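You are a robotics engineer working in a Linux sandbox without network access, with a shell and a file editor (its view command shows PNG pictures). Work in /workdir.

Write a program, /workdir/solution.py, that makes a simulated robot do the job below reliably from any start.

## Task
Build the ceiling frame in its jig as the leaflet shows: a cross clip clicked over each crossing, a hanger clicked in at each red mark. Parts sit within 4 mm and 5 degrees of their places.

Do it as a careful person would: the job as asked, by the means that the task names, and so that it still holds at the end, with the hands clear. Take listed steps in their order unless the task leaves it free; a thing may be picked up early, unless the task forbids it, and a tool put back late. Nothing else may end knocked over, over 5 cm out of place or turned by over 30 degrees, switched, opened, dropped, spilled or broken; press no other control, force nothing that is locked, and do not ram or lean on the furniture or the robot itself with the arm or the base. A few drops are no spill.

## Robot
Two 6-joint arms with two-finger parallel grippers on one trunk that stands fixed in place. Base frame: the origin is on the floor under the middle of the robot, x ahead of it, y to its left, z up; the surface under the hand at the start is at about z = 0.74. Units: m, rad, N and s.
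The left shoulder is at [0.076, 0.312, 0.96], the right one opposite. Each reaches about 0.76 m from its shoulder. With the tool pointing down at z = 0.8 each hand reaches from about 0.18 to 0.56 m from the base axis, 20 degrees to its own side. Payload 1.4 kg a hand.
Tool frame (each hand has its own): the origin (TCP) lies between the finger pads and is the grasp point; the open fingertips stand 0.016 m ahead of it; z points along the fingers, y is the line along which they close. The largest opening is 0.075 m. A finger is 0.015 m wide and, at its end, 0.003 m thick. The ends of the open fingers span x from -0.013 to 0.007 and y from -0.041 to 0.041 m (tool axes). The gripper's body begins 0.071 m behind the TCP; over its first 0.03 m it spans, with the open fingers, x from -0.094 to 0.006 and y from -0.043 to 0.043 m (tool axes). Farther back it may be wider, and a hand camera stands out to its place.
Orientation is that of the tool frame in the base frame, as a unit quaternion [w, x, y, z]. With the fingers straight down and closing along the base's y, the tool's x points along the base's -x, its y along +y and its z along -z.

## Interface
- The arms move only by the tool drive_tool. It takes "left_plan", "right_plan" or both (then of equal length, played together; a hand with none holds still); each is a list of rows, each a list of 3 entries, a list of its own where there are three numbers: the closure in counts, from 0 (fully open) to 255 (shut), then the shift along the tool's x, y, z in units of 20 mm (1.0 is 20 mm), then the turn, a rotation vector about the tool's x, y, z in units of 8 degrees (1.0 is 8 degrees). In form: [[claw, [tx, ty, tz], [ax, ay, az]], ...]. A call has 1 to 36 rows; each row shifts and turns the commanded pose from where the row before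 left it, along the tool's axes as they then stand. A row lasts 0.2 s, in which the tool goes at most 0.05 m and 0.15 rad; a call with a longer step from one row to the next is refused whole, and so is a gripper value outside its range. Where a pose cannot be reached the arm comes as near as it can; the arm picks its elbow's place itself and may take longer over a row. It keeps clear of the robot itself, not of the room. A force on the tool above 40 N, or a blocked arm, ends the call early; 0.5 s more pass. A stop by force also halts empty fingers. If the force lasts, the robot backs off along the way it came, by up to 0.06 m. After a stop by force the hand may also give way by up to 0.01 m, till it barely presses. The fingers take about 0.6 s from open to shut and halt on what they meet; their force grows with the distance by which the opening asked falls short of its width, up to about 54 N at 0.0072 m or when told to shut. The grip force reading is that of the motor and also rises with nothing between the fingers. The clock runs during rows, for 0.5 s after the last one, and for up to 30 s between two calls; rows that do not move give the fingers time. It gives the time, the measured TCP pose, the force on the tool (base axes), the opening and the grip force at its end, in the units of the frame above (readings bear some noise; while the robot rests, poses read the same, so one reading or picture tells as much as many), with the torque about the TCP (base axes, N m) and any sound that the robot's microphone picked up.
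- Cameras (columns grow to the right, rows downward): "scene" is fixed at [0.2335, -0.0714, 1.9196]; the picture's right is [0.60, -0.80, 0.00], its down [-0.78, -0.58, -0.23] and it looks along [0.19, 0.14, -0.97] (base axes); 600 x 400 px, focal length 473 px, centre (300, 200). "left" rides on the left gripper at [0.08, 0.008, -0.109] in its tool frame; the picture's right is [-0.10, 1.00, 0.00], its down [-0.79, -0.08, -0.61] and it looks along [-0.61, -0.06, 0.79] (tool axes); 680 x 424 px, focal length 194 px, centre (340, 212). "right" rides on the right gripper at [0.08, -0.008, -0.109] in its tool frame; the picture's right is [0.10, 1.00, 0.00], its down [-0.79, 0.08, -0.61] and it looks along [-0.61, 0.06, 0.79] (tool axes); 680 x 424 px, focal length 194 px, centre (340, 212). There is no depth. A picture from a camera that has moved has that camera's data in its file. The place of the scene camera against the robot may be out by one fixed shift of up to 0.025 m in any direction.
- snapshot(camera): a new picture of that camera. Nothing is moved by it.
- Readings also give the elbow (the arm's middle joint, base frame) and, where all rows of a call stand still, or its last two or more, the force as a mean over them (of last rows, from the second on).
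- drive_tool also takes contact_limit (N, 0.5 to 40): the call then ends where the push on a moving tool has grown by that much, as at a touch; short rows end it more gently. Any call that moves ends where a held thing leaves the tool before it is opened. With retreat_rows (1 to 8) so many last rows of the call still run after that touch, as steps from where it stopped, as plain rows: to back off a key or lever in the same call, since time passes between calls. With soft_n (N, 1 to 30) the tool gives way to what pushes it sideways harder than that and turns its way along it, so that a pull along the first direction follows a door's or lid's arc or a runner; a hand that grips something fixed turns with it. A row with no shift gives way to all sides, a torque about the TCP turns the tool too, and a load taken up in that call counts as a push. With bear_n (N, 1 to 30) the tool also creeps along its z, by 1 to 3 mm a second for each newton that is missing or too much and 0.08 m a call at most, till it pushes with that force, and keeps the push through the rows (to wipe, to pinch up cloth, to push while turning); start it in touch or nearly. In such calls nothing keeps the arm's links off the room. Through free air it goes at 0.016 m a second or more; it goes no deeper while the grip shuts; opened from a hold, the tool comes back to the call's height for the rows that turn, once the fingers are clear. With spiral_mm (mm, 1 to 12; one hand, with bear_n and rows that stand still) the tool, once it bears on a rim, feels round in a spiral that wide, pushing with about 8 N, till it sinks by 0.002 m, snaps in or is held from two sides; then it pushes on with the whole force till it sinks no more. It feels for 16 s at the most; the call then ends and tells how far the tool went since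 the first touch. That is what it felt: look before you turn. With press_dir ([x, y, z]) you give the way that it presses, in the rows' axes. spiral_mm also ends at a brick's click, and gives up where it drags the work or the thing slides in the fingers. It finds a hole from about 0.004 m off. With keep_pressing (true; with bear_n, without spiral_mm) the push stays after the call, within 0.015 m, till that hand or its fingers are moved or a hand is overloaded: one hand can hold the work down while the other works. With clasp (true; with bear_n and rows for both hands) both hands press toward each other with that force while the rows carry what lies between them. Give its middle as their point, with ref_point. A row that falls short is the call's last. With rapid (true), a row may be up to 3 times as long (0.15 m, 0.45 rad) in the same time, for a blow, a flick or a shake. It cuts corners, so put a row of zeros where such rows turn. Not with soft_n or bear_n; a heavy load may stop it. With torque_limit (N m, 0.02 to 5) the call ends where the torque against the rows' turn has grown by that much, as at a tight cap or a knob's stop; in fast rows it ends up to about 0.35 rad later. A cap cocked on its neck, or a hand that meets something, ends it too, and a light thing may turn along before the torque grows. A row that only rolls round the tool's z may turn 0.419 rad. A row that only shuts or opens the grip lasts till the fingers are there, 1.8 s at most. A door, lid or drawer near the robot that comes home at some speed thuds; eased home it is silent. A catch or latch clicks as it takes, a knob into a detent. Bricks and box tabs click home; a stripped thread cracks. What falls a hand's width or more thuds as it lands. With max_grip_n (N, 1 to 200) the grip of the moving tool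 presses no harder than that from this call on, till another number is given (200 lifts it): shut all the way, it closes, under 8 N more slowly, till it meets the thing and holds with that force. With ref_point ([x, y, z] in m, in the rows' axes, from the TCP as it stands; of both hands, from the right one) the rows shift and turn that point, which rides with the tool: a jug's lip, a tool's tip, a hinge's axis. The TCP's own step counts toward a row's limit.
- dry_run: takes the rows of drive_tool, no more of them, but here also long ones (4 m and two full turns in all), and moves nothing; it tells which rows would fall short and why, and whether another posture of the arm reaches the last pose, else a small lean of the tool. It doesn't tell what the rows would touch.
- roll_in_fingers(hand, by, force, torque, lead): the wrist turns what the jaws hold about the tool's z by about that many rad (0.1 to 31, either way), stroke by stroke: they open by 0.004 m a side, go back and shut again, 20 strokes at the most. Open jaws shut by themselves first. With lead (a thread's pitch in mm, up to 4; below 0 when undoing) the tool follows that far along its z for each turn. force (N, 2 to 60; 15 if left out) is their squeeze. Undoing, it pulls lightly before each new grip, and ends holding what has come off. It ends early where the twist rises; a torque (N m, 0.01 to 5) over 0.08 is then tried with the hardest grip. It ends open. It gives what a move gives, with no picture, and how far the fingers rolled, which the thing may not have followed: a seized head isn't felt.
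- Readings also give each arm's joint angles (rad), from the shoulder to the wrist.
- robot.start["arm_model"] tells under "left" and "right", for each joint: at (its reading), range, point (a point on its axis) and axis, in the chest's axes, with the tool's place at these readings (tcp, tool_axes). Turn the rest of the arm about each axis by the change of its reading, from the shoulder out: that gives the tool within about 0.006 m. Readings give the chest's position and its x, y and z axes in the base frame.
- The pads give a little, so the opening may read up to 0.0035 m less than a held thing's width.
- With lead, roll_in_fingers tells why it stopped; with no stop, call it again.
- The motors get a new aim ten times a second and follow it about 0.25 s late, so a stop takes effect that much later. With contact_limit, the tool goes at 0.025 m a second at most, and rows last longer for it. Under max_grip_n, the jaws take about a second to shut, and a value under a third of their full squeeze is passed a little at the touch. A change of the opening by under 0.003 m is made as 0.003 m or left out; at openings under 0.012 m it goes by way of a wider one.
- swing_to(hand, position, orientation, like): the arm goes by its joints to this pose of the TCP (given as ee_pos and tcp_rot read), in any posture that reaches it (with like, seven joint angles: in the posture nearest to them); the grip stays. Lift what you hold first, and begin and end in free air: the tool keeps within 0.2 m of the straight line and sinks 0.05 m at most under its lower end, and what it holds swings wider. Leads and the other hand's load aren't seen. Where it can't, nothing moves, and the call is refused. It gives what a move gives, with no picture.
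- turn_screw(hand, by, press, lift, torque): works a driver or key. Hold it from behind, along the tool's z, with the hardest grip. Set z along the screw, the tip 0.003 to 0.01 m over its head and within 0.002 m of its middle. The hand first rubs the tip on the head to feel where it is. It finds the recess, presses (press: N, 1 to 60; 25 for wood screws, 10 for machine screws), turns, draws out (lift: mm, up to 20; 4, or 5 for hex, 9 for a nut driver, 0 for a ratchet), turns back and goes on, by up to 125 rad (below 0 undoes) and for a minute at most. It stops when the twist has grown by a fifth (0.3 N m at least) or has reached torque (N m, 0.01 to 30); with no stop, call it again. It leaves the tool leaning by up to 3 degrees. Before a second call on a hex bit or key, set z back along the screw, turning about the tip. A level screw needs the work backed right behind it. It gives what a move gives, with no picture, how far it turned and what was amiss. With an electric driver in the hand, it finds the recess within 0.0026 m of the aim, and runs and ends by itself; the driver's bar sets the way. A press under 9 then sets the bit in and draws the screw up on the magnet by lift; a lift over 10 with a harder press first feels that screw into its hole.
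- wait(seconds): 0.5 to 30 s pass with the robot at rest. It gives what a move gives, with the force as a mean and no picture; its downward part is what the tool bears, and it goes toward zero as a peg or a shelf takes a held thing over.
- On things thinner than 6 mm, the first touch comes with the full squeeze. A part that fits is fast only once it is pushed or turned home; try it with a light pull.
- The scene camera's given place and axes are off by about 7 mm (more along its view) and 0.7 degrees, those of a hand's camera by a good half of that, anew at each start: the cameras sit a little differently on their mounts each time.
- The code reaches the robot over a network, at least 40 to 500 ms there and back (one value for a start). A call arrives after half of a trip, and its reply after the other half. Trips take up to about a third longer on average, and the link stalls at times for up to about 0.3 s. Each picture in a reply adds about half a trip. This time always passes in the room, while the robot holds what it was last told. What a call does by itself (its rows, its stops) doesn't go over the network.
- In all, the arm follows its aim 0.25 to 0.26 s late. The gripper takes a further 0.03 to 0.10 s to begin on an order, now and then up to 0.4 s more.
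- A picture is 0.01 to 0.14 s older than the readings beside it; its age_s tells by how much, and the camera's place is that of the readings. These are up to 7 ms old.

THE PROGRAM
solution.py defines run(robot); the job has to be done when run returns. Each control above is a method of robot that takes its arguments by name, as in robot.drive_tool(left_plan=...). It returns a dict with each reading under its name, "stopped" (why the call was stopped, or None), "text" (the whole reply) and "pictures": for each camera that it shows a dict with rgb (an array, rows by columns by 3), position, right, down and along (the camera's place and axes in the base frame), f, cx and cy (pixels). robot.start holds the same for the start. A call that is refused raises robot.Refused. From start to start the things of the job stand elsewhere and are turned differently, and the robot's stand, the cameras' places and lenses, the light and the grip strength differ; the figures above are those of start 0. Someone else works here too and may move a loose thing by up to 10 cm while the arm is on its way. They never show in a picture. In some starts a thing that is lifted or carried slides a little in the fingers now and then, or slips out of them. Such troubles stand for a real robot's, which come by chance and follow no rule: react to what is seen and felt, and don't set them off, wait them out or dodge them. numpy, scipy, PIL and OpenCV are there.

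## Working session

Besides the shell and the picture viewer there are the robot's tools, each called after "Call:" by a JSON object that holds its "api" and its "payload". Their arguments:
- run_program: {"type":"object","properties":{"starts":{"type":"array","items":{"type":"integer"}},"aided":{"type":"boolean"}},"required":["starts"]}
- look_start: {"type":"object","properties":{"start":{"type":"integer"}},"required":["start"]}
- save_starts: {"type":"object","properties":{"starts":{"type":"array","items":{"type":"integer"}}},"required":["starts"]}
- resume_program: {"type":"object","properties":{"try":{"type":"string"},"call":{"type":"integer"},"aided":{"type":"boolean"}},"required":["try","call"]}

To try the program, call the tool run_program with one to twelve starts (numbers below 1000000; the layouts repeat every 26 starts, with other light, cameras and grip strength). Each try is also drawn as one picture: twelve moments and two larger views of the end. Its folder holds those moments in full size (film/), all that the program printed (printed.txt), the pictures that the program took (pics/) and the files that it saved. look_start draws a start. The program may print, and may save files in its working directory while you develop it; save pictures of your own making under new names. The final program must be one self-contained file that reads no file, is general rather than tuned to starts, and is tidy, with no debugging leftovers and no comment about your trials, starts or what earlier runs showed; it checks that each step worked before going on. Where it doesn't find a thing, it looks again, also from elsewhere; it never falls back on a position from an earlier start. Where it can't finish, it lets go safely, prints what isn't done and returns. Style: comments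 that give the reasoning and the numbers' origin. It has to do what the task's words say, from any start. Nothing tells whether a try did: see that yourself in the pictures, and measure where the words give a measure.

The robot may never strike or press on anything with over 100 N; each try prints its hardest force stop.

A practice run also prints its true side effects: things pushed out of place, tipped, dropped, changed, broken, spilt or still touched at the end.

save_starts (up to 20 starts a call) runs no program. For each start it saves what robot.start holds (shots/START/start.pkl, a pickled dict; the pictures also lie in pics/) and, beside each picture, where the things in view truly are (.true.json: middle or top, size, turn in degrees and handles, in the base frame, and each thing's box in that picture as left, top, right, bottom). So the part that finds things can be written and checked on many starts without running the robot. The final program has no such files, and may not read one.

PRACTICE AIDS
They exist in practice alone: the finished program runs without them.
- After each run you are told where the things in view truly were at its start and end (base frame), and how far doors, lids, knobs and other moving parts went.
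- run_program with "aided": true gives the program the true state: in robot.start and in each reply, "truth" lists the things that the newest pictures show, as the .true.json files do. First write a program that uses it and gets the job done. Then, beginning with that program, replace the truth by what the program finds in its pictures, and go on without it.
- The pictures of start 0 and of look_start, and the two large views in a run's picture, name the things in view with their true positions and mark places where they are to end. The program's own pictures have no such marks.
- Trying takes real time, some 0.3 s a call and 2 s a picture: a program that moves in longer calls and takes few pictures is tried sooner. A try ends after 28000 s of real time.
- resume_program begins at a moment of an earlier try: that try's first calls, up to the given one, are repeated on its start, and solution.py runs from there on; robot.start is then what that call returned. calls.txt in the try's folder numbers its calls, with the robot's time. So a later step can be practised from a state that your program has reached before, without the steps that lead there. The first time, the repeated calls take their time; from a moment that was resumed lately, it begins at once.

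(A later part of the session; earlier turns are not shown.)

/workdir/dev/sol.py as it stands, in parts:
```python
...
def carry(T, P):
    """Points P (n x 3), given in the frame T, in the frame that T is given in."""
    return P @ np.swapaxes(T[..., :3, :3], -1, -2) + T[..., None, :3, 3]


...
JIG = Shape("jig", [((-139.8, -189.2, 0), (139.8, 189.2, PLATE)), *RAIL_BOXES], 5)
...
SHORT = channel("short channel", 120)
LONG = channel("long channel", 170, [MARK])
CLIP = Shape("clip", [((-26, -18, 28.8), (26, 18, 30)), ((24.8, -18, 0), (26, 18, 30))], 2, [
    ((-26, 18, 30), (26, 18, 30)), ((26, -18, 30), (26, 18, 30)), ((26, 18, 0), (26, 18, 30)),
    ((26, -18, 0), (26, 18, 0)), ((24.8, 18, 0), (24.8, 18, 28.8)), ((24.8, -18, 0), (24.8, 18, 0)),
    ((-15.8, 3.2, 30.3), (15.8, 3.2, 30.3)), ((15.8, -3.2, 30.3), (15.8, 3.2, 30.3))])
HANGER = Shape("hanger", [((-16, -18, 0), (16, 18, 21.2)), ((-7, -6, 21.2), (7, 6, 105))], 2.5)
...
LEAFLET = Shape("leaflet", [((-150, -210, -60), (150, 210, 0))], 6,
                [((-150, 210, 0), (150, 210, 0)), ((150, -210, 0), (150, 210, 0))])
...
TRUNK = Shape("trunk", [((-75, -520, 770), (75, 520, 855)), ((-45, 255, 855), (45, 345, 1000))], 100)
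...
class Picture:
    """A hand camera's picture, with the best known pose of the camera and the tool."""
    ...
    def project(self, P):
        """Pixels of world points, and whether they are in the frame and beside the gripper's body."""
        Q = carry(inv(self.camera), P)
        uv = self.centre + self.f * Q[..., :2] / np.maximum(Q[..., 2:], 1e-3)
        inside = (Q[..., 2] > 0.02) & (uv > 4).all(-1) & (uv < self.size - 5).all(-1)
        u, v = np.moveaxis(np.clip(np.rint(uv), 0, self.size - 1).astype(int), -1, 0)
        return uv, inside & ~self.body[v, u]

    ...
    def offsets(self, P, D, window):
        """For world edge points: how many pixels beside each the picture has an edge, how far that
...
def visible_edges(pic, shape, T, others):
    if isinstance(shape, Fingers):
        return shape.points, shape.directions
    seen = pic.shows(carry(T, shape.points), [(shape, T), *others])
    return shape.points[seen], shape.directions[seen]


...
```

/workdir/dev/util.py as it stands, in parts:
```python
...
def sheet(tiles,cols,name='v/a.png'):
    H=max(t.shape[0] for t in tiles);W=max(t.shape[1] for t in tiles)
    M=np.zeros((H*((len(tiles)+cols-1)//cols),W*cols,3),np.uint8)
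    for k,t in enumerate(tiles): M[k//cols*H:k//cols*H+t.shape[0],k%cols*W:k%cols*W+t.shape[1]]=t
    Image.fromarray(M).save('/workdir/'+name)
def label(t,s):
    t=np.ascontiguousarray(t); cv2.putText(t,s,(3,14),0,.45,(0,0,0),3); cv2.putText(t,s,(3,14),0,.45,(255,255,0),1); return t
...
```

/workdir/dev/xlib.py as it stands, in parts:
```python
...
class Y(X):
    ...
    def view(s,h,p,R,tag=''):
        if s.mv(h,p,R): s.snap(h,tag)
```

Call:
{"api": "run_program", "payload": {"starts": [23]}}

```text
start 23: the program ran to its end; ended at 226 s after 222 calls; force stops 0; side effects: none; picture: runs/007_start23/film.png
truly, at the start (base frame, m): short ceiling channel middle [0.362, 0.318, 0.749], turned 1.0 degrees; short ceiling channel middle [0.566, 0.396, 0.749], turned -178.0 degrees; short ceiling channel middle [0.346, 0.536, 0.749], turned 90.0 degrees; long ceiling channel middle [0.389, -0.179, 0.749], turned 0.0 degrees; long ceiling channel middle [0.423, -0.276, 0.749], turned 1.0 degrees; gold cross clip middle [0.59, 0.269, 0.755], turned -175.0 degrees; gold cross clip middle [0.581, 0.194, 0.755], turned 102.0 degrees; gold cross clip middle [0.586, 0.116, 0.755], turned -173.0 degrees; gold cross clip middle [0.596, 0.042, 0.755], turned 30.0 degrees; gold cross clip middle [0.594, -0.078, 0.755], turned -9.0 degrees; gold cross clip middle [0.615, -0.18, 0.755], turned 102.0 degrees; ceiling hanger middle [0.272, -0.421, 0.753], turned -135.0 degrees; ceiling hanger middle [0.341, -0.41, 0.753], turned -110.0 degrees; ceiling hanger middle [0.419, -0.386, 0.753], turned -85.0 degrees; ceiling hanger middle [0.515, -0.457, 0.753], turned -98.0 degrees
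truly, at the end (base frame, m): short ceiling channel middle [0.385, 0.075, 0.761], turned 0.0 degrees; short ceiling channel middle [0.384, 0.2, 0.761], turned -180.0 degrees; short ceiling channel middle [0.392, -0.051, 0.767], turned 0.0 degrees; long ceiling channel middle [0.325, 0.075, 0.781], turned 90.0 degrees; long ceiling channel middle [0.445, 0.076, 0.784], turned 90.0 degrees; gold cross clip middle [0.59, 0.269, 0.755], turned -175.0 degrees; gold cross clip middle [0.581, 0.194, 0.755], turned 102.0 degrees; gold cross clip middle [0.586, 0.116, 0.755], turned -173.0 degrees; gold cross clip middle [0.596, 0.042, 0.755], turned 30.0 degrees; gold cross clip middle [0.594, -0.078, 0.755], turned -9.0 degrees; gold cross clip middle [0.615, -0.18, 0.755], turned 102.0 degrees; ceiling hanger middle [0.272, -0.421, 0.753], turned -135.0 degrees; ceiling hanger middle [0.341, -0.41, 0.753], turned -110.0 degrees; ceiling hanger middle [0.515, -0.457, 0.753], turned -98.0 degrees; leaflet middle [0.769, 0.075, 0.873], turned -90.0 degrees
seen 0.14 odd 1.6 [0.  0.2 1.1] [ 0.2  0.1 -0.1]
   #184 long channel sc 0.72 seen 0.42 odd 0.1 [ 0. -0.  0.] [ 0. -0. -0.]
   seen [0.94 1.39 6.35] [ 0.78 -0.5   0.06]
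   #187 jig sc 0.83 seen 0.18 odd 2.3 [-1.2  0.5  1.4] [0.  0.2 0. ]
   #187 long channel sc 0.74 seen 0.52 odd 4.5 [-0.4 -1.2 -4.9] [-0.6 -0.4  0.1]
   final [0.29 0.55 2.7 ] [ 0.34 -0.81  0.06]
== call 187 t 192 real 407: placed
   #190 long channel sc 0.83 seen 0.57 odd 1.1 [-4.8  0.1  0.2] [-0.2  0.3  0.2]
   #195 long channel sc 0.83 seen 0.59 odd 1.3 [ 1.7 -0.2 -0.3] [-0.   0.3  0.1]
   #201 long channel sc 0.80 seen 0.56 odd 1.0 [ 0.2 -0.5 -0.3] [-0.  -0.3  0.1]
opening 0.0467 55.1
   #203 jig sc 0.87 seen 0.09 odd 2.7 [-0.7  2.1 -0.2] [0.2 0.4 0.2]
   #203 long channel sc 0.76 seen 0.56 odd 0.3 [-0.1  0.1 -0. ] [ 0.1 -0.   0.1]
  aim [ -4.2   1.1 -15.1] [0.5 1.  0.3] worst [ 5.2  1.3 16.8]
   #207 jig sc 0.89 seen 0.10 odd 1.9 [-0.7  1.   0.2] [0.1 0.4 0.1]
   #207 long channel sc 0.76 seen 0.55 odd 0.3 [0.  0.2 0.1] [ 0.3  0.1 -0. ]
  aim [0.1 0.8 0.5] [-0.3 -0.  -0.2] worst [0.6 0.9 1.4]
   #211 jig sc 0.87 seen 0.10 odd 2.1 [-0.7  1.4  0.1] [0.1 0.3 0.1]
   #211 long channel sc 0.76 seen 0.55 odd 0.1 [-0.  -0.  -0.1] [-0. -0.  0.]
  aim [ 0.1 -0.5  1.1] [-0.   0.1 -0.1] worst [0.5 0.6 1.2]
== call 211 t 216 real 457: aimed
   aimed [211] part-seat [-0.5  1.8 12.6] [0.1 0.3 0.2] F [-1.0, -1.5, -1.2] op 0.0467 gf 55.1
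   down [212] part-seat [-0.5  1.3 11. ] [-0.   0.3  0.1] F [-1.9, 0.2, -0.8] op 0.0467 gf 55.3
   down [213] part-seat [-0.6  1.8  7.9] [-0.   0.3  0.2] F [0.1, -0.2, -0.4] op 0.0467 gf 55.3
   down [214] part-seat [-0.4  1.7  7.2] [-0.1  0.2  0.2] F [1.4, 1.7, 1.5] op 0.0467 gf 55.0
   down [215] part-seat [0.3 0.8 6.1] [-0.6 -0.   0.1] F [1.6, 3.7, 1.9] op 0.0467 gf 54.8
   down [216] part-seat [0.5 0.7 5.1] [-0.6 -0.3  0.1] F [1.4, 2.6, 2.8] op 0.0467 gf 54.7
   down [217] part-seat [0.5 0.2 4.5] [-0.7 -0.6  0.1] F [2.1, 2.4, 2.7] op 0.0467 gf 55.2
   down [218] part-seat [ 1.2 -0.1  3.5] [-0.7 -0.6 -0. ] F [-0.5, -0.6, 5.7] op 0.0467 gf 54.9
   #219 jig sc 0.85 seen 0.10 odd 2.5 [ 0.8 -0.1 -0.8] [ 0.1  0.4 -0.2]
   #219 long channel sc 0.77 seen 0.56 odd 0.4 [-0.  -0.2  0. ] [-0.8 -0.  -0. ]
   seen [0.22 0.1  4.73] [-1.66 -1.04  0.13]
   #222 jig sc 0.82 seen 0.14 odd 2.0 [0.2 1.4 0.5] [0.2 0.3 0. ]
   #222 long channel sc 0.75 seen 0.59 odd 2.0 [-0.9 -0.2  1. ] [ 0.  -0.6  0.1]
   final [-0.15  0.25  5.09] [-1.51 -1.29  0.09]
== call 222 t 225 real 475: placed
```

```bash
cd /workdir; cat > dev/view.py <<'E'
# view.py run id[:zoom] ...   overlays of logged fits
from util import *
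import glob
SH={s.name:s for s in(JIG,SHORT,LONG,CLIP,HANGER,LEAFLET,TRUNK)}
def load(run):
    f=open(glob.glob('/workdir/runs/%s*/log.pkl'%run)[0],'rb');L=[]
    while True:
        try: L.append(pickle.load(f))
        except Exception: return L
def mkpic(r):
    p=Picture(dict(rgb=cv2.imdecode(r[3],1),f=194.,cx=340.,cy=212.),r[4],r[5],r[6]); p.hand=r[2]; p.q=r[7]; p.n=r[1]; return p
def render(L,n,scale,crop=None,raw=False):
    pic=mkpic([r for r in L if r[0]=='pic' and r[1]==n][0]); o=cv2.resize(pic.rgb,None,fx=scale,fy=scale,interpolation=cv2.INTER_CUBIC); txt=str(n)
    for r in L:
        if r[0]=='fit' and r[1]==n and r[2] in SH and not raw:
            pic.tool=r[3]; sh=SH[r[2]]; T=r[7]; txt+=' %s %.2f'%(r[2][:4],r[8])
            P,D=visible_edges(pic,sh,T,[(SH[a],b) for a,b in r[6]])
            if len(P)==0: continue
            uv=pic.project(carry(T,P))[0]; q=pic.offsets(carry(T,P),D@T[:3,:3].T,1.0)[2]
            for u,g in zip((uv+.5)*scale-.5,q): cv2.circle(o,(int(u[0]*16),int(u[1]*16)),int(8+2*scale),(0,255,0) if g>.4 else (255,0,0),-1,cv2.LINE_AA,4)
    o=o[::-1,::-1]
    if crop: o=o[int(crop[1]*scale):int(crop[3]*scale),int(crop[0]*scale):int(crop[2]*scale)]
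    return label(o,txt)
if __name__=='__main__':
    L=load(sys.argv[1]); tiles=[]; A=sys.argv[2:]; cols=1 if len(A)==1 else 2 if len(A)<=6 else 3; W=1500//cols if cols==1 else 1800//cols
    for a in A:
        n,*c=a.split(':'); raw=n.endswith('r'); n=int(n.rstrip('r'))
        crop=None if not c else (220,150,460,330) if c[0]=='z' else [int(v) for v in c[0].split(',')]
        tiles.append(render(L,n,W/(crop[2]-crop[0] if crop else 680),crop,raw))
    sheet(tiles,cols)
E
head -130 runs/007_start23/printed.txt | cut -c1-150
```

```text
   #5 jig sc 0.83 seen 0.54 odd 1.9 [-3.4  1.8  4.6] [-1.8 -0.5 -2.6]
   #5 jig sc 0.83 seen 0.54 odd 0.0 [-0.  0.  0.] [0. 0. 0.]
   #5 jig sc 0.56 seen 0.51 odd 1.5 [1.9 2.6 5.8] [-1.9 -0.7  0.3]
   #5 jig sc 0.56 seen 0.51 odd 0.0 [-0.  -0.2 -0.1] [ 0. -0. -0.]
   #5 jig sc 0.83 seen 0.54 odd 2.3 [4.6 1.8 4.6] [-1.9 -0.4  3.4]
   #5 jig sc 0.83 seen 0.54 odd 0.0 [-0. -0.  0.] [0. 0. 0.]
   #5 jig sc 0.56 seen 0.52 odd 1.1 [-0.1 -0.7  0.9] [-1.8 -1.   0.4]
   #5 jig sc 0.56 seen 0.52 odd 0.1 [-0.1 -0.1  0.1] [-0.2 -0.1  0. ]
   #5 jig sc 0.83 seen 0.54 odd 4.1 [ -3.4 -22.2   4.6] [-1.8 -0.5 -2.6]
   #5 jig sc 0.83 seen 0.54 odd 0.0 [-0.  0.  0.] [-0.  0. -0.]
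   #5 jig sc 0.45 seen 0.50 odd 1.2 [-1.   1.9  4.8] [-0.2 -1.6  0.2]
   #5 jig sc 0.45 seen 0.50 odd 0.4 [ 0.  -0.4  0.2] [-0.8 -0.2 -0.1]
   #5 jig sc 0.69 seen 0.55 odd 4.2 [-2.7 23.2  2.3] [-1.8 -1.3 -2.4]
   #5 jig sc 0.83 seen 0.54 odd 0.7 [-0.7  2.6  2.4] [-0.1  0.9 -0.2]
   #5 jig sc 0.83 seen 0.54 odd 5.4 [ 20.6 -14.2   4.6] [-1.9 -0.3  6.4]
   #5 jig sc 0.83 seen 0.54 odd 0.0 [ 0. -0.  0.] [0. 0. 0.]
   #5 jig sc 0.83 seen 0.54 odd 0.9 [-0.   0.   4.7] [-1.9 -0.4 -0. ]
   #7 jig sc 0.85 seen 0.36 odd 1.7 [5.4 3.7 0.9] [ 0.2 -0.5  0. ]
   #9 jig sc 0.86 seen 0.35 odd 1.7 [-1.7 -1.4  0.3] [ 0.1 -0.  -0.2]
   #11 jig sc 0.84 seen 0.26 odd 2.4 [ 1.   3.7 -2. ] [ 0.3 -0.2  0.4]
   #13 jig sc 0.80 seen 0.58 odd 2.2 [-0.2  2.4 -2.6] [0.4 0.1 0.1]
   #15 jig sc 0.82 seen 0.10 odd 1.7 [-0.8  1.4 -2.3] [ 0.3  0.1 -0.1]
   #17 jig sc 0.00 seen 0.00 odd 0.0 [0. 0. 0.] [0. 0. 0.]
   #19 jig sc 0.81 seen 0.20 odd 3.0 [-2.8 -0.1 -3.6] [ 0.4  0.4 -0.2]
   #23 jig sc 0.83 seen 0.43 odd 1.3 [ 8.4 21.9  6.4] [ 0.  -2.4  2.3]
   #25 jig sc 0.85 seen 0.42 odd 1.7 [-3.3  6.   2.6] [0.7 0.2 0.2]
   #27 jig sc 0.83 seen 0.40 odd 2.1 [-2.4  1.5  1.1] [0.1 0.3 0.3]
   #29 jig sc 0.87 seen 0.28 odd 2.3 [ 1.8 -2.6 -1.3] [-0.2  0.  -0.3]
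   #31 jig sc 0.84 seen 0.53 odd 2.6 [-0.1 -2.1 -3.8] [-0.3  0.3 -0. ]
   #33 jig sc 0.83 seen 0.03 odd 2.6 [-0.4 -3.4 -3.6] [-0.3  0.  -0.1]
   #35 jig sc 0.00 seen 0.00 odd 0.0 [0. 0. 0.] [0. 0. 0.]
   #37 jig sc 0.77 seen 0.09 odd 3.2 [-4.9 -1.7 -5.6] [-0.5  0.4  0.2]
[0.38 0.06 0.74] [array([19.65, -2.1 , -0.41]), array([-6.98, -1.9 , -0.8 ])]
== call 37 t 53 real 100: surveyed
   #40 short channel sc 0.91 seen 0.67 odd 1.2 [-2.8 -0.7  1.2] [-0.2 -0.2 -0.7]
   #44 short channel sc 0.89 seen 0.67 odd 0.4 [-0.4  0.1  0.3] [-0.1 -0.   0. ]
   #49 short channel sc 0.87 seen 0.57 odd 0.7 [ 0.1  0.  -0.9] [-0.2 -0.1  0.4]
opening 0.0466 54.7
   #51 jig sc 0.80 seen 0.28 odd 1.2 [-0.8  0.4  0.5] [-0.1  0.1 -0.1]
   #51 short channel sc 0.88 seen 0.57 odd 0.3 [-0.1 -0.1 -0.1] [-0.2 -0.2  0. ]
  aim [ -1.2  -0.4 -13.6] [ 0.2  0.5 -0.2] worst [ 1.3  0.8 14.7]
   #55 jig sc 0.80 seen 0.24 odd 2.1 [-0.8 -1.2  0.8] [-0.3 -0.  -0.1]
   #55 short channel sc 0.88 seen 0.57 odd 0.5 [-0.5 -0.  -0. ] [-0.1  0.1 -0. ]
  aim [ 0.3 -1.1  1.3] [-0.  -0.1  0.2] worst [0.4 1.5 1.6]
   #59 jig sc 0.80 seen 0.25 odd 1.5 [-0.9 -0.6  0.5] [-0.1  0.1 -0.1]
   #59 short channel sc 0.88 seen 0.57 odd 0.4 [-0.3 -0.  -0. ] [-0.1 -0.   0. ]
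  aim [-0.4  0.4 -0.6] [ 0.2  0.  -0.1] worst [0.5 0.6 0.8]
== call 59 t 74 real 150: aimed
   aimed [59] part-seat [-0.4 -1.1 15.2] [-0.4  0.  -0.1] F [-0.3, 1.1, -0.9] op 0.0466 gf 55.5
   down [60] part-seat [-0.1 -1.  13.8] [-0.4  0.   0. ] F [-1.4, 0.2, -0.8] op 0.0466 gf 54.3
   down [61] part-seat [ 0.2 -1.6 12.2] [-0.5  0.  -0.1] F [-0.2, -0.1, 0.1] op 0.0466 gf 54.6
   down [62] part-seat [ 0.1 -1.9 11.8] [-0.5 -0.1 -0.1] F [-1.1, -0.2, 1.0] op 0.0466 gf 55.1
   down [63] part-seat [-0.  -1.8 11.3] [-0.5 -0.1 -0.2] F [-1.3, 0.6, 1.6] op 0.0466 gf 54.9
   down [64] part-seat [-0.4 -1.9 10.7] [-0.4  0.  -0.2] F [-1.8, 0.2, 3.4] op 0.0466 gf 54.7
   down [65] part-seat [-0.7 -1.5  7.7] [-0.4  0.  -0.2] F [-2.6, 1.6, 2.7] op 0.0466 gf 55.3
   down [66] part-seat [-1.5 -1.5  5.2] [-0.4  0.1 -0.2] F [-1.0, 0.6, 3.4] op 0.0466 gf 55.2
   #67 jig sc 0.78 seen 0.22 odd 1.3 [-0.4 -0.7  0. ] [-0.2  0.   0. ]
   #67 short channel sc 0.88 seen 0.54 odd 1.3 [ 0.5 -0.  -0.1] [-0.2 -2.4 -0.2]
   seen [-0.65 -0.9   4.99] [-0.35 -2.35 -0.36]
   #70 jig sc 0.80 seen 0.29 odd 1.8 [-1.  -0.3  1.1] [-0.1  0.2 -0.1]
   #70 short channel sc 0.88 seen 0.66 odd 4.9 [ 0.5  1.1 -4. ] [-0.   1.3  0.5]
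   final [-0.69 -0.31  1.14] [-0.58 -1.04  0.1 ]
== call 70 t 82 real 170: placed
   #73 short channel sc 0.73 seen 0.65 odd 2.5 [-1.2 -1.5  1.6] [ 0.8  0.2 -0.1]
   #78 short channel sc 0.71 seen 0.66 odd 1.0 [ 0.3 -1.2 -0.3] [ 0.1  0.2 -0.1]
   #83 short channel sc 0.71 seen 0.63 odd 0.7 [-0.3 -0.5 -0.5] [0.1 0.  0.1]
opening 0.0466 55.0
   #85 jig sc 0.84 seen 0.18 odd 2.2 [ 0.3 -0.9  0.3] [-0.5 -0.   0. ]
   #85 short channel sc 0.86 seen 0.63 odd 0.5 [ 0.1 -0.2 -0. ] [-0.3 -0.2 -0.1]
  aim [-3.  -3.2 -8.3] [-0.9  0.4 -0.3] worst [3.2 3.8 9.4]
   #89 jig sc 0.84 seen 0.17 odd 1.8 [-0.4 -1.2  0.3] [-0.2  0.  -0.2]
   #89 short channel sc 0.86 seen 0.63 odd 0.4 [-0.  -0.1  0. ] [-0.3  0.   0. ]
  aim [-1.3 -0.3 -0.2] [ 0.2 -0.   0. ] worst [1.3 0.3 0.4]
   #93 jig sc 0.84 seen 0.17 odd 1.5 [-0.2 -0.7  0.2] [-0.2  0.1 -0.1]
   #93 short channel sc 0.87 seen 0.63 odd 0.5 [-0.5  0.  -0. ] [ 0.1  0.  -0. ]
  aim [ 0.8 -0.3 -0.3] [-0.  -0.2  0.1] worst [0.9 0.4 0.7]
   #97 jig sc 0.82 seen 0.18 odd 1.7 [ 0.7 -0.5  0.3] [-0.3 -0.1  0.1]
   #97 short channel sc 0.87 seen 0.62 odd 0.2 [-0.2  0.   0.1] [ 0. -0.  0.]
  aim [ 2.6 -0.6  2.7] [-0.3 -0.2 -0. ] worst [2.6 0.6 3.2]
   #101 jig sc 0.85 seen 0.17 odd 2.1 [0.7 0.8 0.1] [-0.3  0.2  0. ]
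   #101 short channel sc 0.87 seen 0.62 odd 0.3 [ 0.3 -0.1  0. ] [-0.1 -0.1  0. ]
  aim [-0.6  2.3 -1.8] [ 0.2  0.4 -0. ] worst [0.6 2.3 2.7]
== call 102 t 114 real 240: aimed
   aimed [102] part-seat [ 1.1  0.6 14.4] [-0.3 -0.1  0.2] F [0.3, 0.0, -2.1] op 0.0466 gf 55.4
   down [103] part-seat [ 1.4  1.  12.2] [-0.4 -0.2  0.2] F [0.7, -0.8, -0.7] op 0.0466 gf 55.3
   down [104] part-seat [ 2.8  0.1 12.2] [-0.5 -0.5  0.2] F [-0.4, -0.1, 0.0] op 0.0466 gf 55.2
   down [105] part-seat [ 3.8 -1.1 10.6] [-0.9 -0.7  0.3] F [0.9, -0.8, 1.3] op 0.0466 gf 54.7
   down [106] part-seat [ 4.1 -1.2 10.3] [-0.9 -0.8  0.3] F [-0.7, -0.5, 1.3] op 0.0466 gf 54.3
   down [107] part-seat [ 4.5 -1.6  9.7] [-1.  -0.9  0.1] F [1.2, -1.2, 3.7] op 0.0466 gf 54.8
   down [108] part-seat [ 4.8 -1.3  9.4] [-0.9 -1.   0.2] F [-2.1, 0.7, 2.9] op 0.0466 gf 54.7
   down [109] part-seat [ 4.9 -1.3  9.3] [-0.9 -1.   0.2] F [-0.5, -0.2, 4.4] op 0.0466 gf 55.1
   #110 jig sc 0.84 seen 0.16 odd 1.6 [ 0.4 -0.1 -0.9] [-0.3  0.1  0.1]
   #110 short channel sc 0.86 seen 0.63 odd 0.3 [ 0.1 -0.  -0.1] [-0.2  0.  -0. ]
   seen [ 4.44 -1.42  9.41] [-0.79 -1.02  0.06]
   #113 jig sc 0.83 seen 0.21 odd 1.9 [0.7 0.1 0.5] [-0.3  0.1  0.1]
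   #113 short channel sc 0.89 seen 0.67 odd 5.0 [ 0.8  0.3 -3.5] [ 0.2 -1.5 -0.4]
   final [ 5.95 -0.99  6.08] [-0.91 -2.47 -0.29]
== call 113 t 122 real 256: placed
   #116 short channel sc 0.89 seen 0.64 odd 1.5 [-1.8 -1.5 -1.7] [-0.2 -0.  -0.1]
   #121 short channel sc 0.88 seen 0.65 odd 0.5 [-0.3 -0.2 -0.5] [-0.1  0.1  0.1]
   #126 short channel sc 0.87 seen 0.64 odd 0.4 [ 0.7  0.1 -0. ] [0.1 0.1 0. ]
opening 0.0467 55.3
   #128 jig sc 0.82 seen 0.13 odd 1.3 [-0.8  0.4 -0.6] [ 0.1 -0.2 -0. ]
   #128 short channel sc 0.86 seen 0.64 odd 3.0 [-0.2 -0.  -5.5] [-0.6 -0.5 -0.5]
  aim [ -4.    0.3 -12.5] [0.6 1.  0.5] worst [ 4.3  1.3 15. ]
   #132 jig sc 0.80 seen 0.15 odd 0.7 [-0.2 -0.3 -0.2] [ 0.  -0.1  0. ]
   #132 short channel sc 0.85 seen 0.64 odd 0.4 [-0.4 -0.  -0. ] [-0.1  0.1 -0. ]
  aim [ 0.6 -0.6  1. ] [ 0.3 -0.1 -0.1] worst [0.7 0.8 1.2]
   #136 jig sc 0.81 seen 0.15 odd 1.2 [0.1 0.8 0.2] [-0.  -0.1  0.1]
   #136 short channel sc 0.86 seen 0.64 odd 0.2 [-0.1 -0.  -0. ] [-0.1 -0.   0. ]
  aim [0.4 1.1 0.9] [0.2 0.  0.1] worst [0.4 1.4 1.1]
   #140 jig sc 0.80 seen 0.15 odd 1.7 [ 0.5  0.8 -0.5] [ 0.1 -0.   0.3]
   #140 short channel sc 0.86 seen 0.64 odd 0.8 [ 0.8 -0.   0.2] [ 0.1 -0.1 -0. ]
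  aim [-0.2  0.1 -0.5] [-0.2 -0.1  0. ] worst [0.3 0.2 0.9]
== call 140 t 148 real 309: aimed
   aimed [140] part-seat [ 0.1  0.6 14.4] [0.2 0.1 0.2] F [-0.9, 0.0, -1.3] op 0.0466 gf 54.7
   down [141] part-seat [ 2.4  0.5 14. ] [-0.  -0.5  0.1] F [1.7, 0.3, -0.5] op 0.0466 gf 54.3
   down [142] part-seat [ 2.5  0.4 11.8] [ 0.1 -0.5  0.1] F [-0.1, 0.0, -0.6] op 0.0466 gf 54.5
   down [143] part-seat [ 2.2  0.9 10.4] [-0.  -0.5  0.1] F [-2.6, -0.2, 1.7] op 0.0466 gf 54.6
   down [144] part-seat [2.2 0.9 9.6] [-0.  -0.6  0.1] F [-2.9, 0.2, 3.1] op 0.0466 gf 54.2
   down [145] part-seat [1.9 0.9 7.1] [ 0.1 -0.5  0.2] F [-1.8, -1.0, 3.0] op 0.0466 gf 54.1
   down [146] part-seat [1.5 0.9 5.3] [ 0.1 -0.4  0.1] F [-2.0, -0.3, 5.7] op 0.0466 gf 54.9
   down [147] part-seat [1.5 0.9 5.1] [ 0.1 -0.4  0.1] F [-1.9, 1.2, 7.0] op 0.0466 gf 54.6
   #148 jig sc 0.78 seen 0.15 odd 1.4 [ 0.2  0.7 -0.7] [ 0.1 -0.1  0.2]
   #148 short channel sc 0.87 seen 0.64 odd 1.4 [ 0.1 -0.  -0.3] [-0.3 -2.4 -0. ]
   seen [1.84 0.2  5.19] [-0.32 -2.71 -0.12]
   #151 jig sc 0.82 seen 0.17 odd 1.0 [0.3 0.4 0.2] [ 0.1 -0.1  0.1]
   #151 short channel sc 0.86 seen 0.63 odd 5.2 [ 1.9 -0.6 -3.5] [-0.2  1.5 -0.1]
   final [3.55 0.31 1.43] [-0.38 -1.32 -0.  ]
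== call 151 t 157 real 330: placed
```

View /workdir/runs/007_start23/film.png

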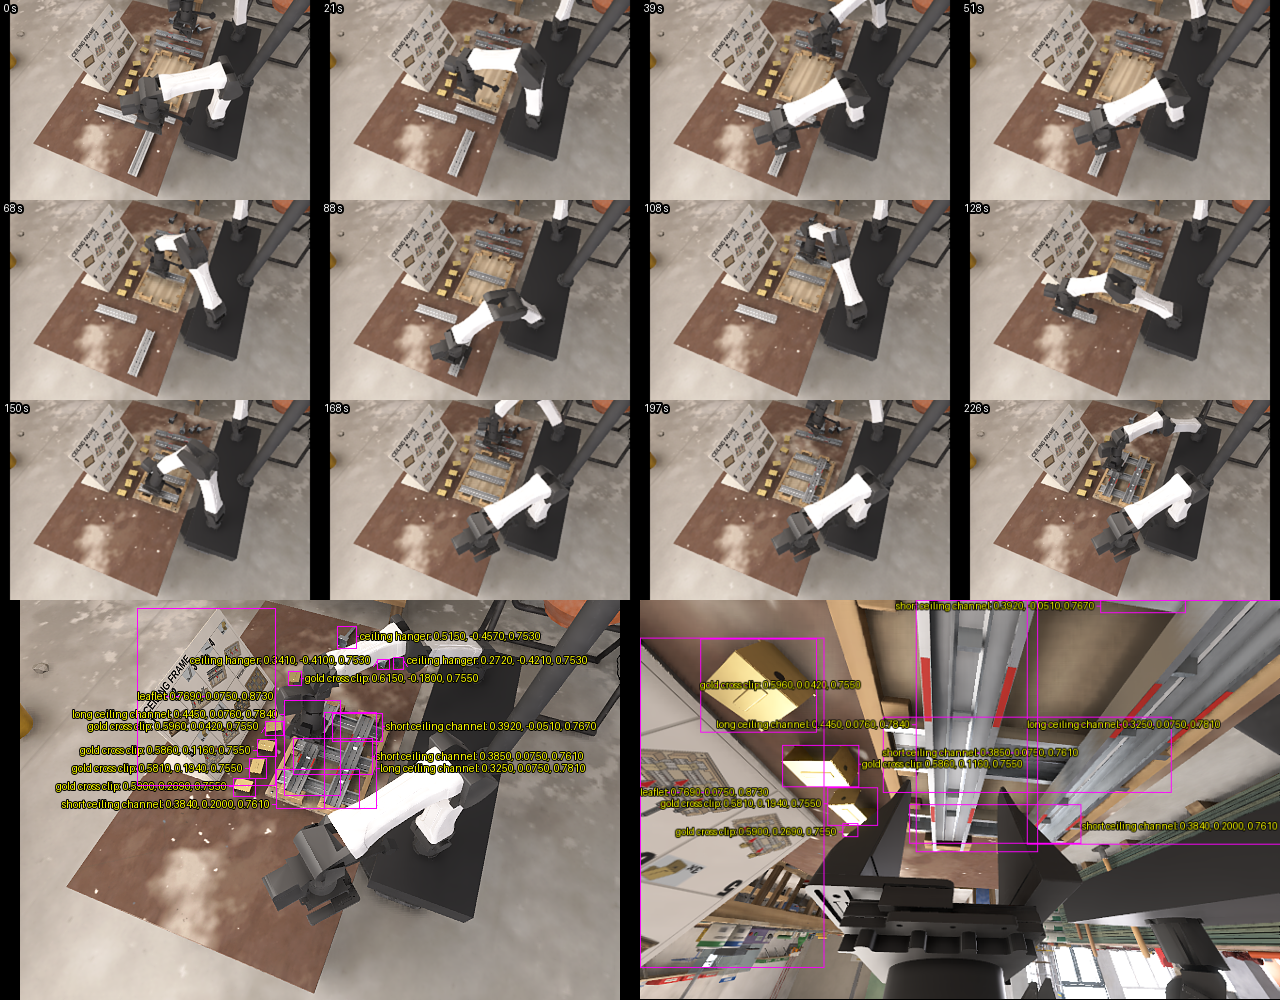

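```bash
cd /workdir; ls; wc -l src/*.py dev/*.py; cat build.py; cat src/a_geometry.py src/b_models.py
```

```text
build.py
dev
pics
runs
shots
solution.py
src
start0
v
    96 src/a_geometry.py
   138 src/b_models.py
   198 src/c_vision.py
   197 src/d_arm.py
    79 src/e_room.py
   174 src/f_plan.py
   161 src/g_job.py
    34 dev/armcal.py
    61 dev/ba2.py
    36 dev/ba3.py
    28 dev/finger.py
    67 dev/hooks.py
    37 dev/jigba.py
    55 dev/jigfit.py
    22 dev/layouts.py
    51 dev/partba.py
    18 dev/reach.py
    17 dev/rect.py
    15 dev/show.py
  1043 dev/sol.py
    21 dev/t_arm.py
    17 dev/t_beam.py
    13 dev/t_finger.py
    13 dev/t_jig.py
    26 dev/t_leaf.py
    23 dev/t_plan.py
    34 dev/util.py
    30 dev/view.py
    81 dev/vis.py
    24 dev/x1.py
    95 dev/xlib.py
  2904 total
import sys,glob,re
mode=sys.argv[1] if len(sys.argv)>1 else 'lib'
src=''.join(open(f).read() for f in sorted(glob.glob('/workdir/src/*.py')))
open('/workdir/dev/sol.py','w').write(src)
if mode=='final':
    out=[l for l in src.split('\n') if '#DEV' not in l]
    open('/workdir/solution.py','w').write('\n'.join(out))
elif mode!='lib':
    open('/workdir/solution.py','w').write(src+'\n'+open('/workdir/dev/hooks.py').read()+'\n'+(open(mode).read() if mode!='dev' else ''))
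import math

import cv2
import numpy as np
from scipy.spatial import ConvexHull
from scipy.spatial.transform import Rotation

MM = 1e-3
DEG = math.pi / 180
TABLE = 0.74                      # height of the table top
UP = np.array([0.0, 0.0, 1.0])
RNG = np.random.default_rng(0)


# ---------------------------------------------------------------------------------------------
# Poses: 4 x 4 matrices. Every helper also takes stacks of them.
# ---------------------------------------------------------------------------------------------

def rot(vec):
    return Rotation.from_rotvec(vec).as_matrix()


def rotvec(R):
    return Rotation.from_matrix(R).as_rotvec()


def about(axis, angle):
    """Rotation by angle about the x (0), y (1) or z (2) axis."""
    angle = np.asarray(angle, float)
    i, j = (axis + 1) % 3, (axis + 2) % 3
    R = np.zeros(angle.shape + (3, 3))
    R[..., axis, axis] = 1
    R[..., i, i] = R[..., j, j] = np.cos(angle)
    R[..., j, i] = np.sin(angle)
    R[..., i, j] = -np.sin(angle)
    return R


def pose(p=(0, 0, 0), R=np.eye(3)):
    p = np.asarray(p, float)
    T = np.zeros(np.broadcast_shapes(p.shape[:-1], R.shape[:-2]) + (4, 4))
    T[..., :3, :3], T[..., :3, 3], T[..., 3, 3] = R, p, 1
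    return T


def inv(T):
    Rt = np.swapaxes(T[..., :3, :3], -1, -2)
    return pose(-(Rt @ T[..., :3, 3:])[..., 0], Rt)


def carry(T, P):
    """Points P (n x 3), given in the frame T, in the frame that T is given in."""
    return P @ np.swapaxes(T[..., :3, :3], -1, -2) + T[..., None, :3, 3]


def nudge(T, d):
    """T shifted by d[:3] and turned by d[3:] about its own origin, both in world axes."""
    d = np.asarray(d, float)
    return pose(T[..., :3, 3] + d[..., :3], rot(d[..., 3:]) @ T[..., :3, :3])


def gap(A, B):
    """The nudge that takes B to A."""
    turn = rotvec(A[..., :3, :3] @ np.swapaxes(B[..., :3, :3], -1, -2))
    return np.concatenate([A[..., :3, 3] - B[..., :3, 3], turn], -1)


def raised(T, height):
    return pose(height * UP) @ T


def norm(v):
    return np.linalg.norm(v, axis=-1)


def skew(v):
    return np.cross(np.eye(3), v)


def spread(shift_mm, turn_deg, axes=np.eye(3)):
    """Covariance of a pose's error (a nudge), from standard deviations along the given axes."""
    L = np.zeros((6, 6))
    L[:3, :3], L[3:, 3:] = axes * np.multiply(shift_mm, MM), axes * np.multiply(turn_deg, DEG)
    return L @ L.T


def levered(covariance, lever):
    """The same error, as it shows at a point that lies lever away."""
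    A = np.eye(6)
    A[:3, 3:] = -skew(lever)
    return A @ covariance @ A.T


def tool_axes(yaw, pitch=0.0):
    """Fingers down, leaning by pitch (degrees) towards the compass direction yaw."""
    return about(2, np.multiply(yaw, DEG)) @ about(1, math.pi - np.multiply(pitch, DEG))


# ---------------------------------------------------------------------------------------------
# Shapes of the things, in mm, as measured in close hand-camera pictures.
# ---------------------------------------------------------------------------------------------

def mirrored(items):
    """Boxes or segments (two corners each), completed by their mirror images in x and y."""
    out = {}
    for a, b in items:
        for m in ((1, 1, 1), (-1, 1, 1), (1, -1, 1), (-1, -1, 1)):
            ends = np.array([a, b], float) * m
            out.setdefault(tuple(np.sort(ends, 0).ravel()), ends * MM)
    return np.array(list(out.values()))


def box_edges(lo, hi):
    edges = []
    for a in range(3):
        for i in (lo, hi):
            for j in (lo, hi):
                ends = np.array([lo, hi], float)
                ends[:, (a + 1) % 3], ends[:, (a + 2) % 3] = i[(a + 1) % 3], j[(a + 2) % 3]
                edges.append(ends)
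    return edges


def sample(segments, step):
    """Points along segments, and the direction of the segment at each."""
    points, directions = [], []
    for a, b in segments:
        n = max(1, round(norm(b - a) / step))
        points.append(a + np.outer((np.arange(n) + 0.5) / n, b - a))
        directions.append(np.tile((b - a) / norm(b - a), (n, 1)))
    return np.concatenate(points), np.concatenate(directions)


class Shape:
    """A body made of boxes, symmetric in x and y, with the edges that pictures show of it."""

    def __init__(self, name, boxes, step, segments=None):
        self.name = name
        self.boxes = np.sort(mirrored(boxes), 1)
        self.lo, self.hi = self.boxes[:, 0].min(0), self.boxes[:, 1].max(0)
        self.middle = (self.lo + self.hi) / 2
        if segments is None:
            P, D = sample([e for box in self.boxes for e in box_edges(*box)], step * MM)
            # At a real edge one or three of the four quarters around it are solid.
            u, v = np.roll(D, 1, 1) * 0.2 * MM, np.roll(D, 2, 1) * 0.2 * MM
            solid = sum(self.distance(P + i * u + j * v) == 0 for i in (-1, 1) for j in (-1, 1))
            self.points, self.directions = P[solid % 2 == 1], D[solid % 2 == 1]
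        else:
            self.points, self.directions = sample(mirrored(segments), step * MM)

    def distance(self, P):
        """Distance of points from the body, 0 inside it."""
        P = P[..., None, :]
        out = np.maximum(np.maximum(self.boxes[:, 0] - P, P - self.boxes[:, 1]), 0)
        return np.sqrt((out * out).sum(-1).min(-1))

    def hides(self, eye, P):
        """Whether the body is in the line of sight from eye to each point."""
        ray = P - eye
        ray[np.abs(ray) < 1e-9] = 1e-9
        a = (self.boxes[:, 0] + 0.05 * MM - eye) / ray[:, None]
        b = (self.boxes[:, 1] - 0.05 * MM - eye) / ray[:, None]
        enter, leave = np.minimum(a, b).max(2), np.maximum(a, b).min(2)
        return ((enter < leave) & (leave > 0) & (enter < 1 - 0.3 * MM / norm(ray)[:, None])).any(1)


def channel(name, half, marks=()):
    """C profile, 47 x 18, along x, open side up. The origin is under the middle of its floor."""
    boxes = [((-half, -23.5, 0), (half, 23.5, 1)), ((-half, 22.5, 0), (half, 23.5, 18)),
             ((-half, 18.3, 17), (half, 23.5, 18))]
    edges = [((-half, y, z), (half, y, z)) for y, z in ((23.5, 18), (18.3, 18), (23.5, 0), (8, 1.3))]
    edges += [((half, -23.5, 1), (half, 23.5, 1)), ((half, 23.5, 0), (half, 23.5, 18)),
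              ((half, 18.3, 18), (half, 23.5, 18))]
    for x in marks:               # the ends of the red marks on the lips, and the tabs on the floor
        for side in (-1, 1):
            edges += [((x + side * 15.3, 18.3, 18), (x + side * 15.3, 23.5, 18)),
                      ((x + side * 22.5, -5, 6), (x + side * 22.5, 5, 6)),
                      ((x + side * 16.5, -5, 1), (x + side * 16.5, 5, 1))]
    return Shape(name, boxes, 3, edges)


PLATE = 11.6                      # top of the jig's plate
PITCH, GAUGE, MARK = 125, 60, 62.5  # short slots at y = 0, +-125; long at x = +-60; red marks at +-62.5
RAIL_BOXES = [
    ((121.1, -164.5, PLATE), (136.7, 164.5, 21.3)),
    ((GAUGE - 36.9, 170.9, PLATE), (GAUGE + 36.9, 186.4, 39.7)),
    *[((100.4, y + s * 25.2, PLATE), (121.1, y + s * 37.6, 21.3)) for y in (0, PITCH) for s in (-1, 1)],
    *[((GAUGE + s * 24.5, 155.9, PLATE), (GAUGE + s * 36.9, 170.9, 39.7)) for s in (-1, 1)]]
JIG = Shape("jig", [((-139.8, -189.2, 0), (139.8, 189.2, PLATE)), *RAIL_BOXES], 5)
RAILS = Shape("the jig without the middle of its plate",
              [((125, -189.2, 0), (139.8, 189.2, PLATE)), ((-139.8, 175, 0), (139.8, 189.2, PLATE)), *RAIL_BOXES], 50)
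SHORT = channel("short channel", 120)
LONG = channel("long channel", 170, [MARK])
CLIP = Shape("clip", [((-26, -18, 28.8), (26, 18, 30)), ((24.8, -18, 0), (26, 18, 30))], 2, [
    ((-26, 18, 30), (26, 18, 30)), ((26, -18, 30), (26, 18, 30)), ((26, 18, 0), (26, 18, 30)),
    ((26, -18, 0), (26, 18, 0)), ((24.8, 18, 0), (24.8, 18, 28.8)), ((24.8, -18, 0), (24.8, 18, 0)),
    ((-15.8, 3.2, 30.3), (15.8, 3.2, 30.3)), ((15.8, -3.2, 30.3), (15.8, 3.2, 30.3))])
HANGER = Shape("hanger", [((-16, -18, 0), (16, 18, 21.2)), ((-7, -6, 21.2), (7, 6, 105))], 2.5)
# The leaflet's board, with z out of its face and x up along it. It leans back by 30 degrees.
LEAFLET = Shape("leaflet", [((-150, -210, -60), (150, 210, 0))], 6,
                [((-150, 210, 0), (150, 210, 0)), ((150, -210, 0), (150, 210, 0))])
LEAFLET_ON_FOOT = pose(R=about(1, -60 * DEG)) @ pose((0.15, 0, 0))
# The beam that carries the arms, and their two posts.
TRUNK = Shape("trunk", [((-75, -520, 770), (75, 520, 855)), ((-45, 255, 855), (45, 345, 1000))], 100)
TRUNK_POSE = pose((0.06, 0, 0))

# A finger, in the tool frame; y counts outward from its pad. Its front face lies at x = 6.5.
FINGER_OUTER = np.array([(6.5, -0.1, 15), (6.5, 2.7, 6), (6.5, 4.3, -4), (6.5, 6.7, -16),
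                         (6.5, 14.4, -34), (6.5, 21, -50)])
FINGER_BACK = np.array([(-2, 0, 15), (-13, 0, 6), (-24, 0, -10), (-37, 0, -30)])
FINGER_END = np.array([(6.5, 0.5, 10.8), (6.5, 2.5, 10.8)])
# The same as two convex pieces, a millimetre too large, for what a finger hides.
FINGER_PLANES = [ConvexHull(np.array(corners) * MM).equations for corners in (
    [(7.5, 0, 13), (7.5, 3.5, 13), (-3, 0, 17), (-3, 3, 17), (-15, 0, 6), (-30, 0, -16),
     (7.5, 0, -16), (7.5, 8, -16)],
    [(7.5, 0, -16), (7.5, 8, -16), (-30, 0, -16), (7.5, 0, -65), (7.5, 28, -65), (-70, 0, -65)])]
# Where the gripper's body covers a hand camera's picture (pixels).
BODY_OUTLINE = np.array([(180, 284), (500, 284), (500, 312), (462, 347), (462, 424), (222, 424),
                         (222, 347), (180, 312)])


def on_fingers(points_mm, opening):
    """Points given for one finger, placed on both."""
    P = np.asarray(points_mm) * MM + (0, opening / 2, 0)
    return np.concatenate([P, P * (1, -1, 1)])


class Fingers:
    """The outline of both fingers as the hand's camera sees it."""
    name = "fingers"

    def __init__(self, opening):
        pairs = [*zip(FINGER_OUTER, FINGER_OUTER[1:]), *zip(FINGER_BACK, FINGER_BACK[1:]), *[FINGER_END] * 3]
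        self.points, self.directions = sample(on_fingers(pairs, opening), 2 * MM)
```

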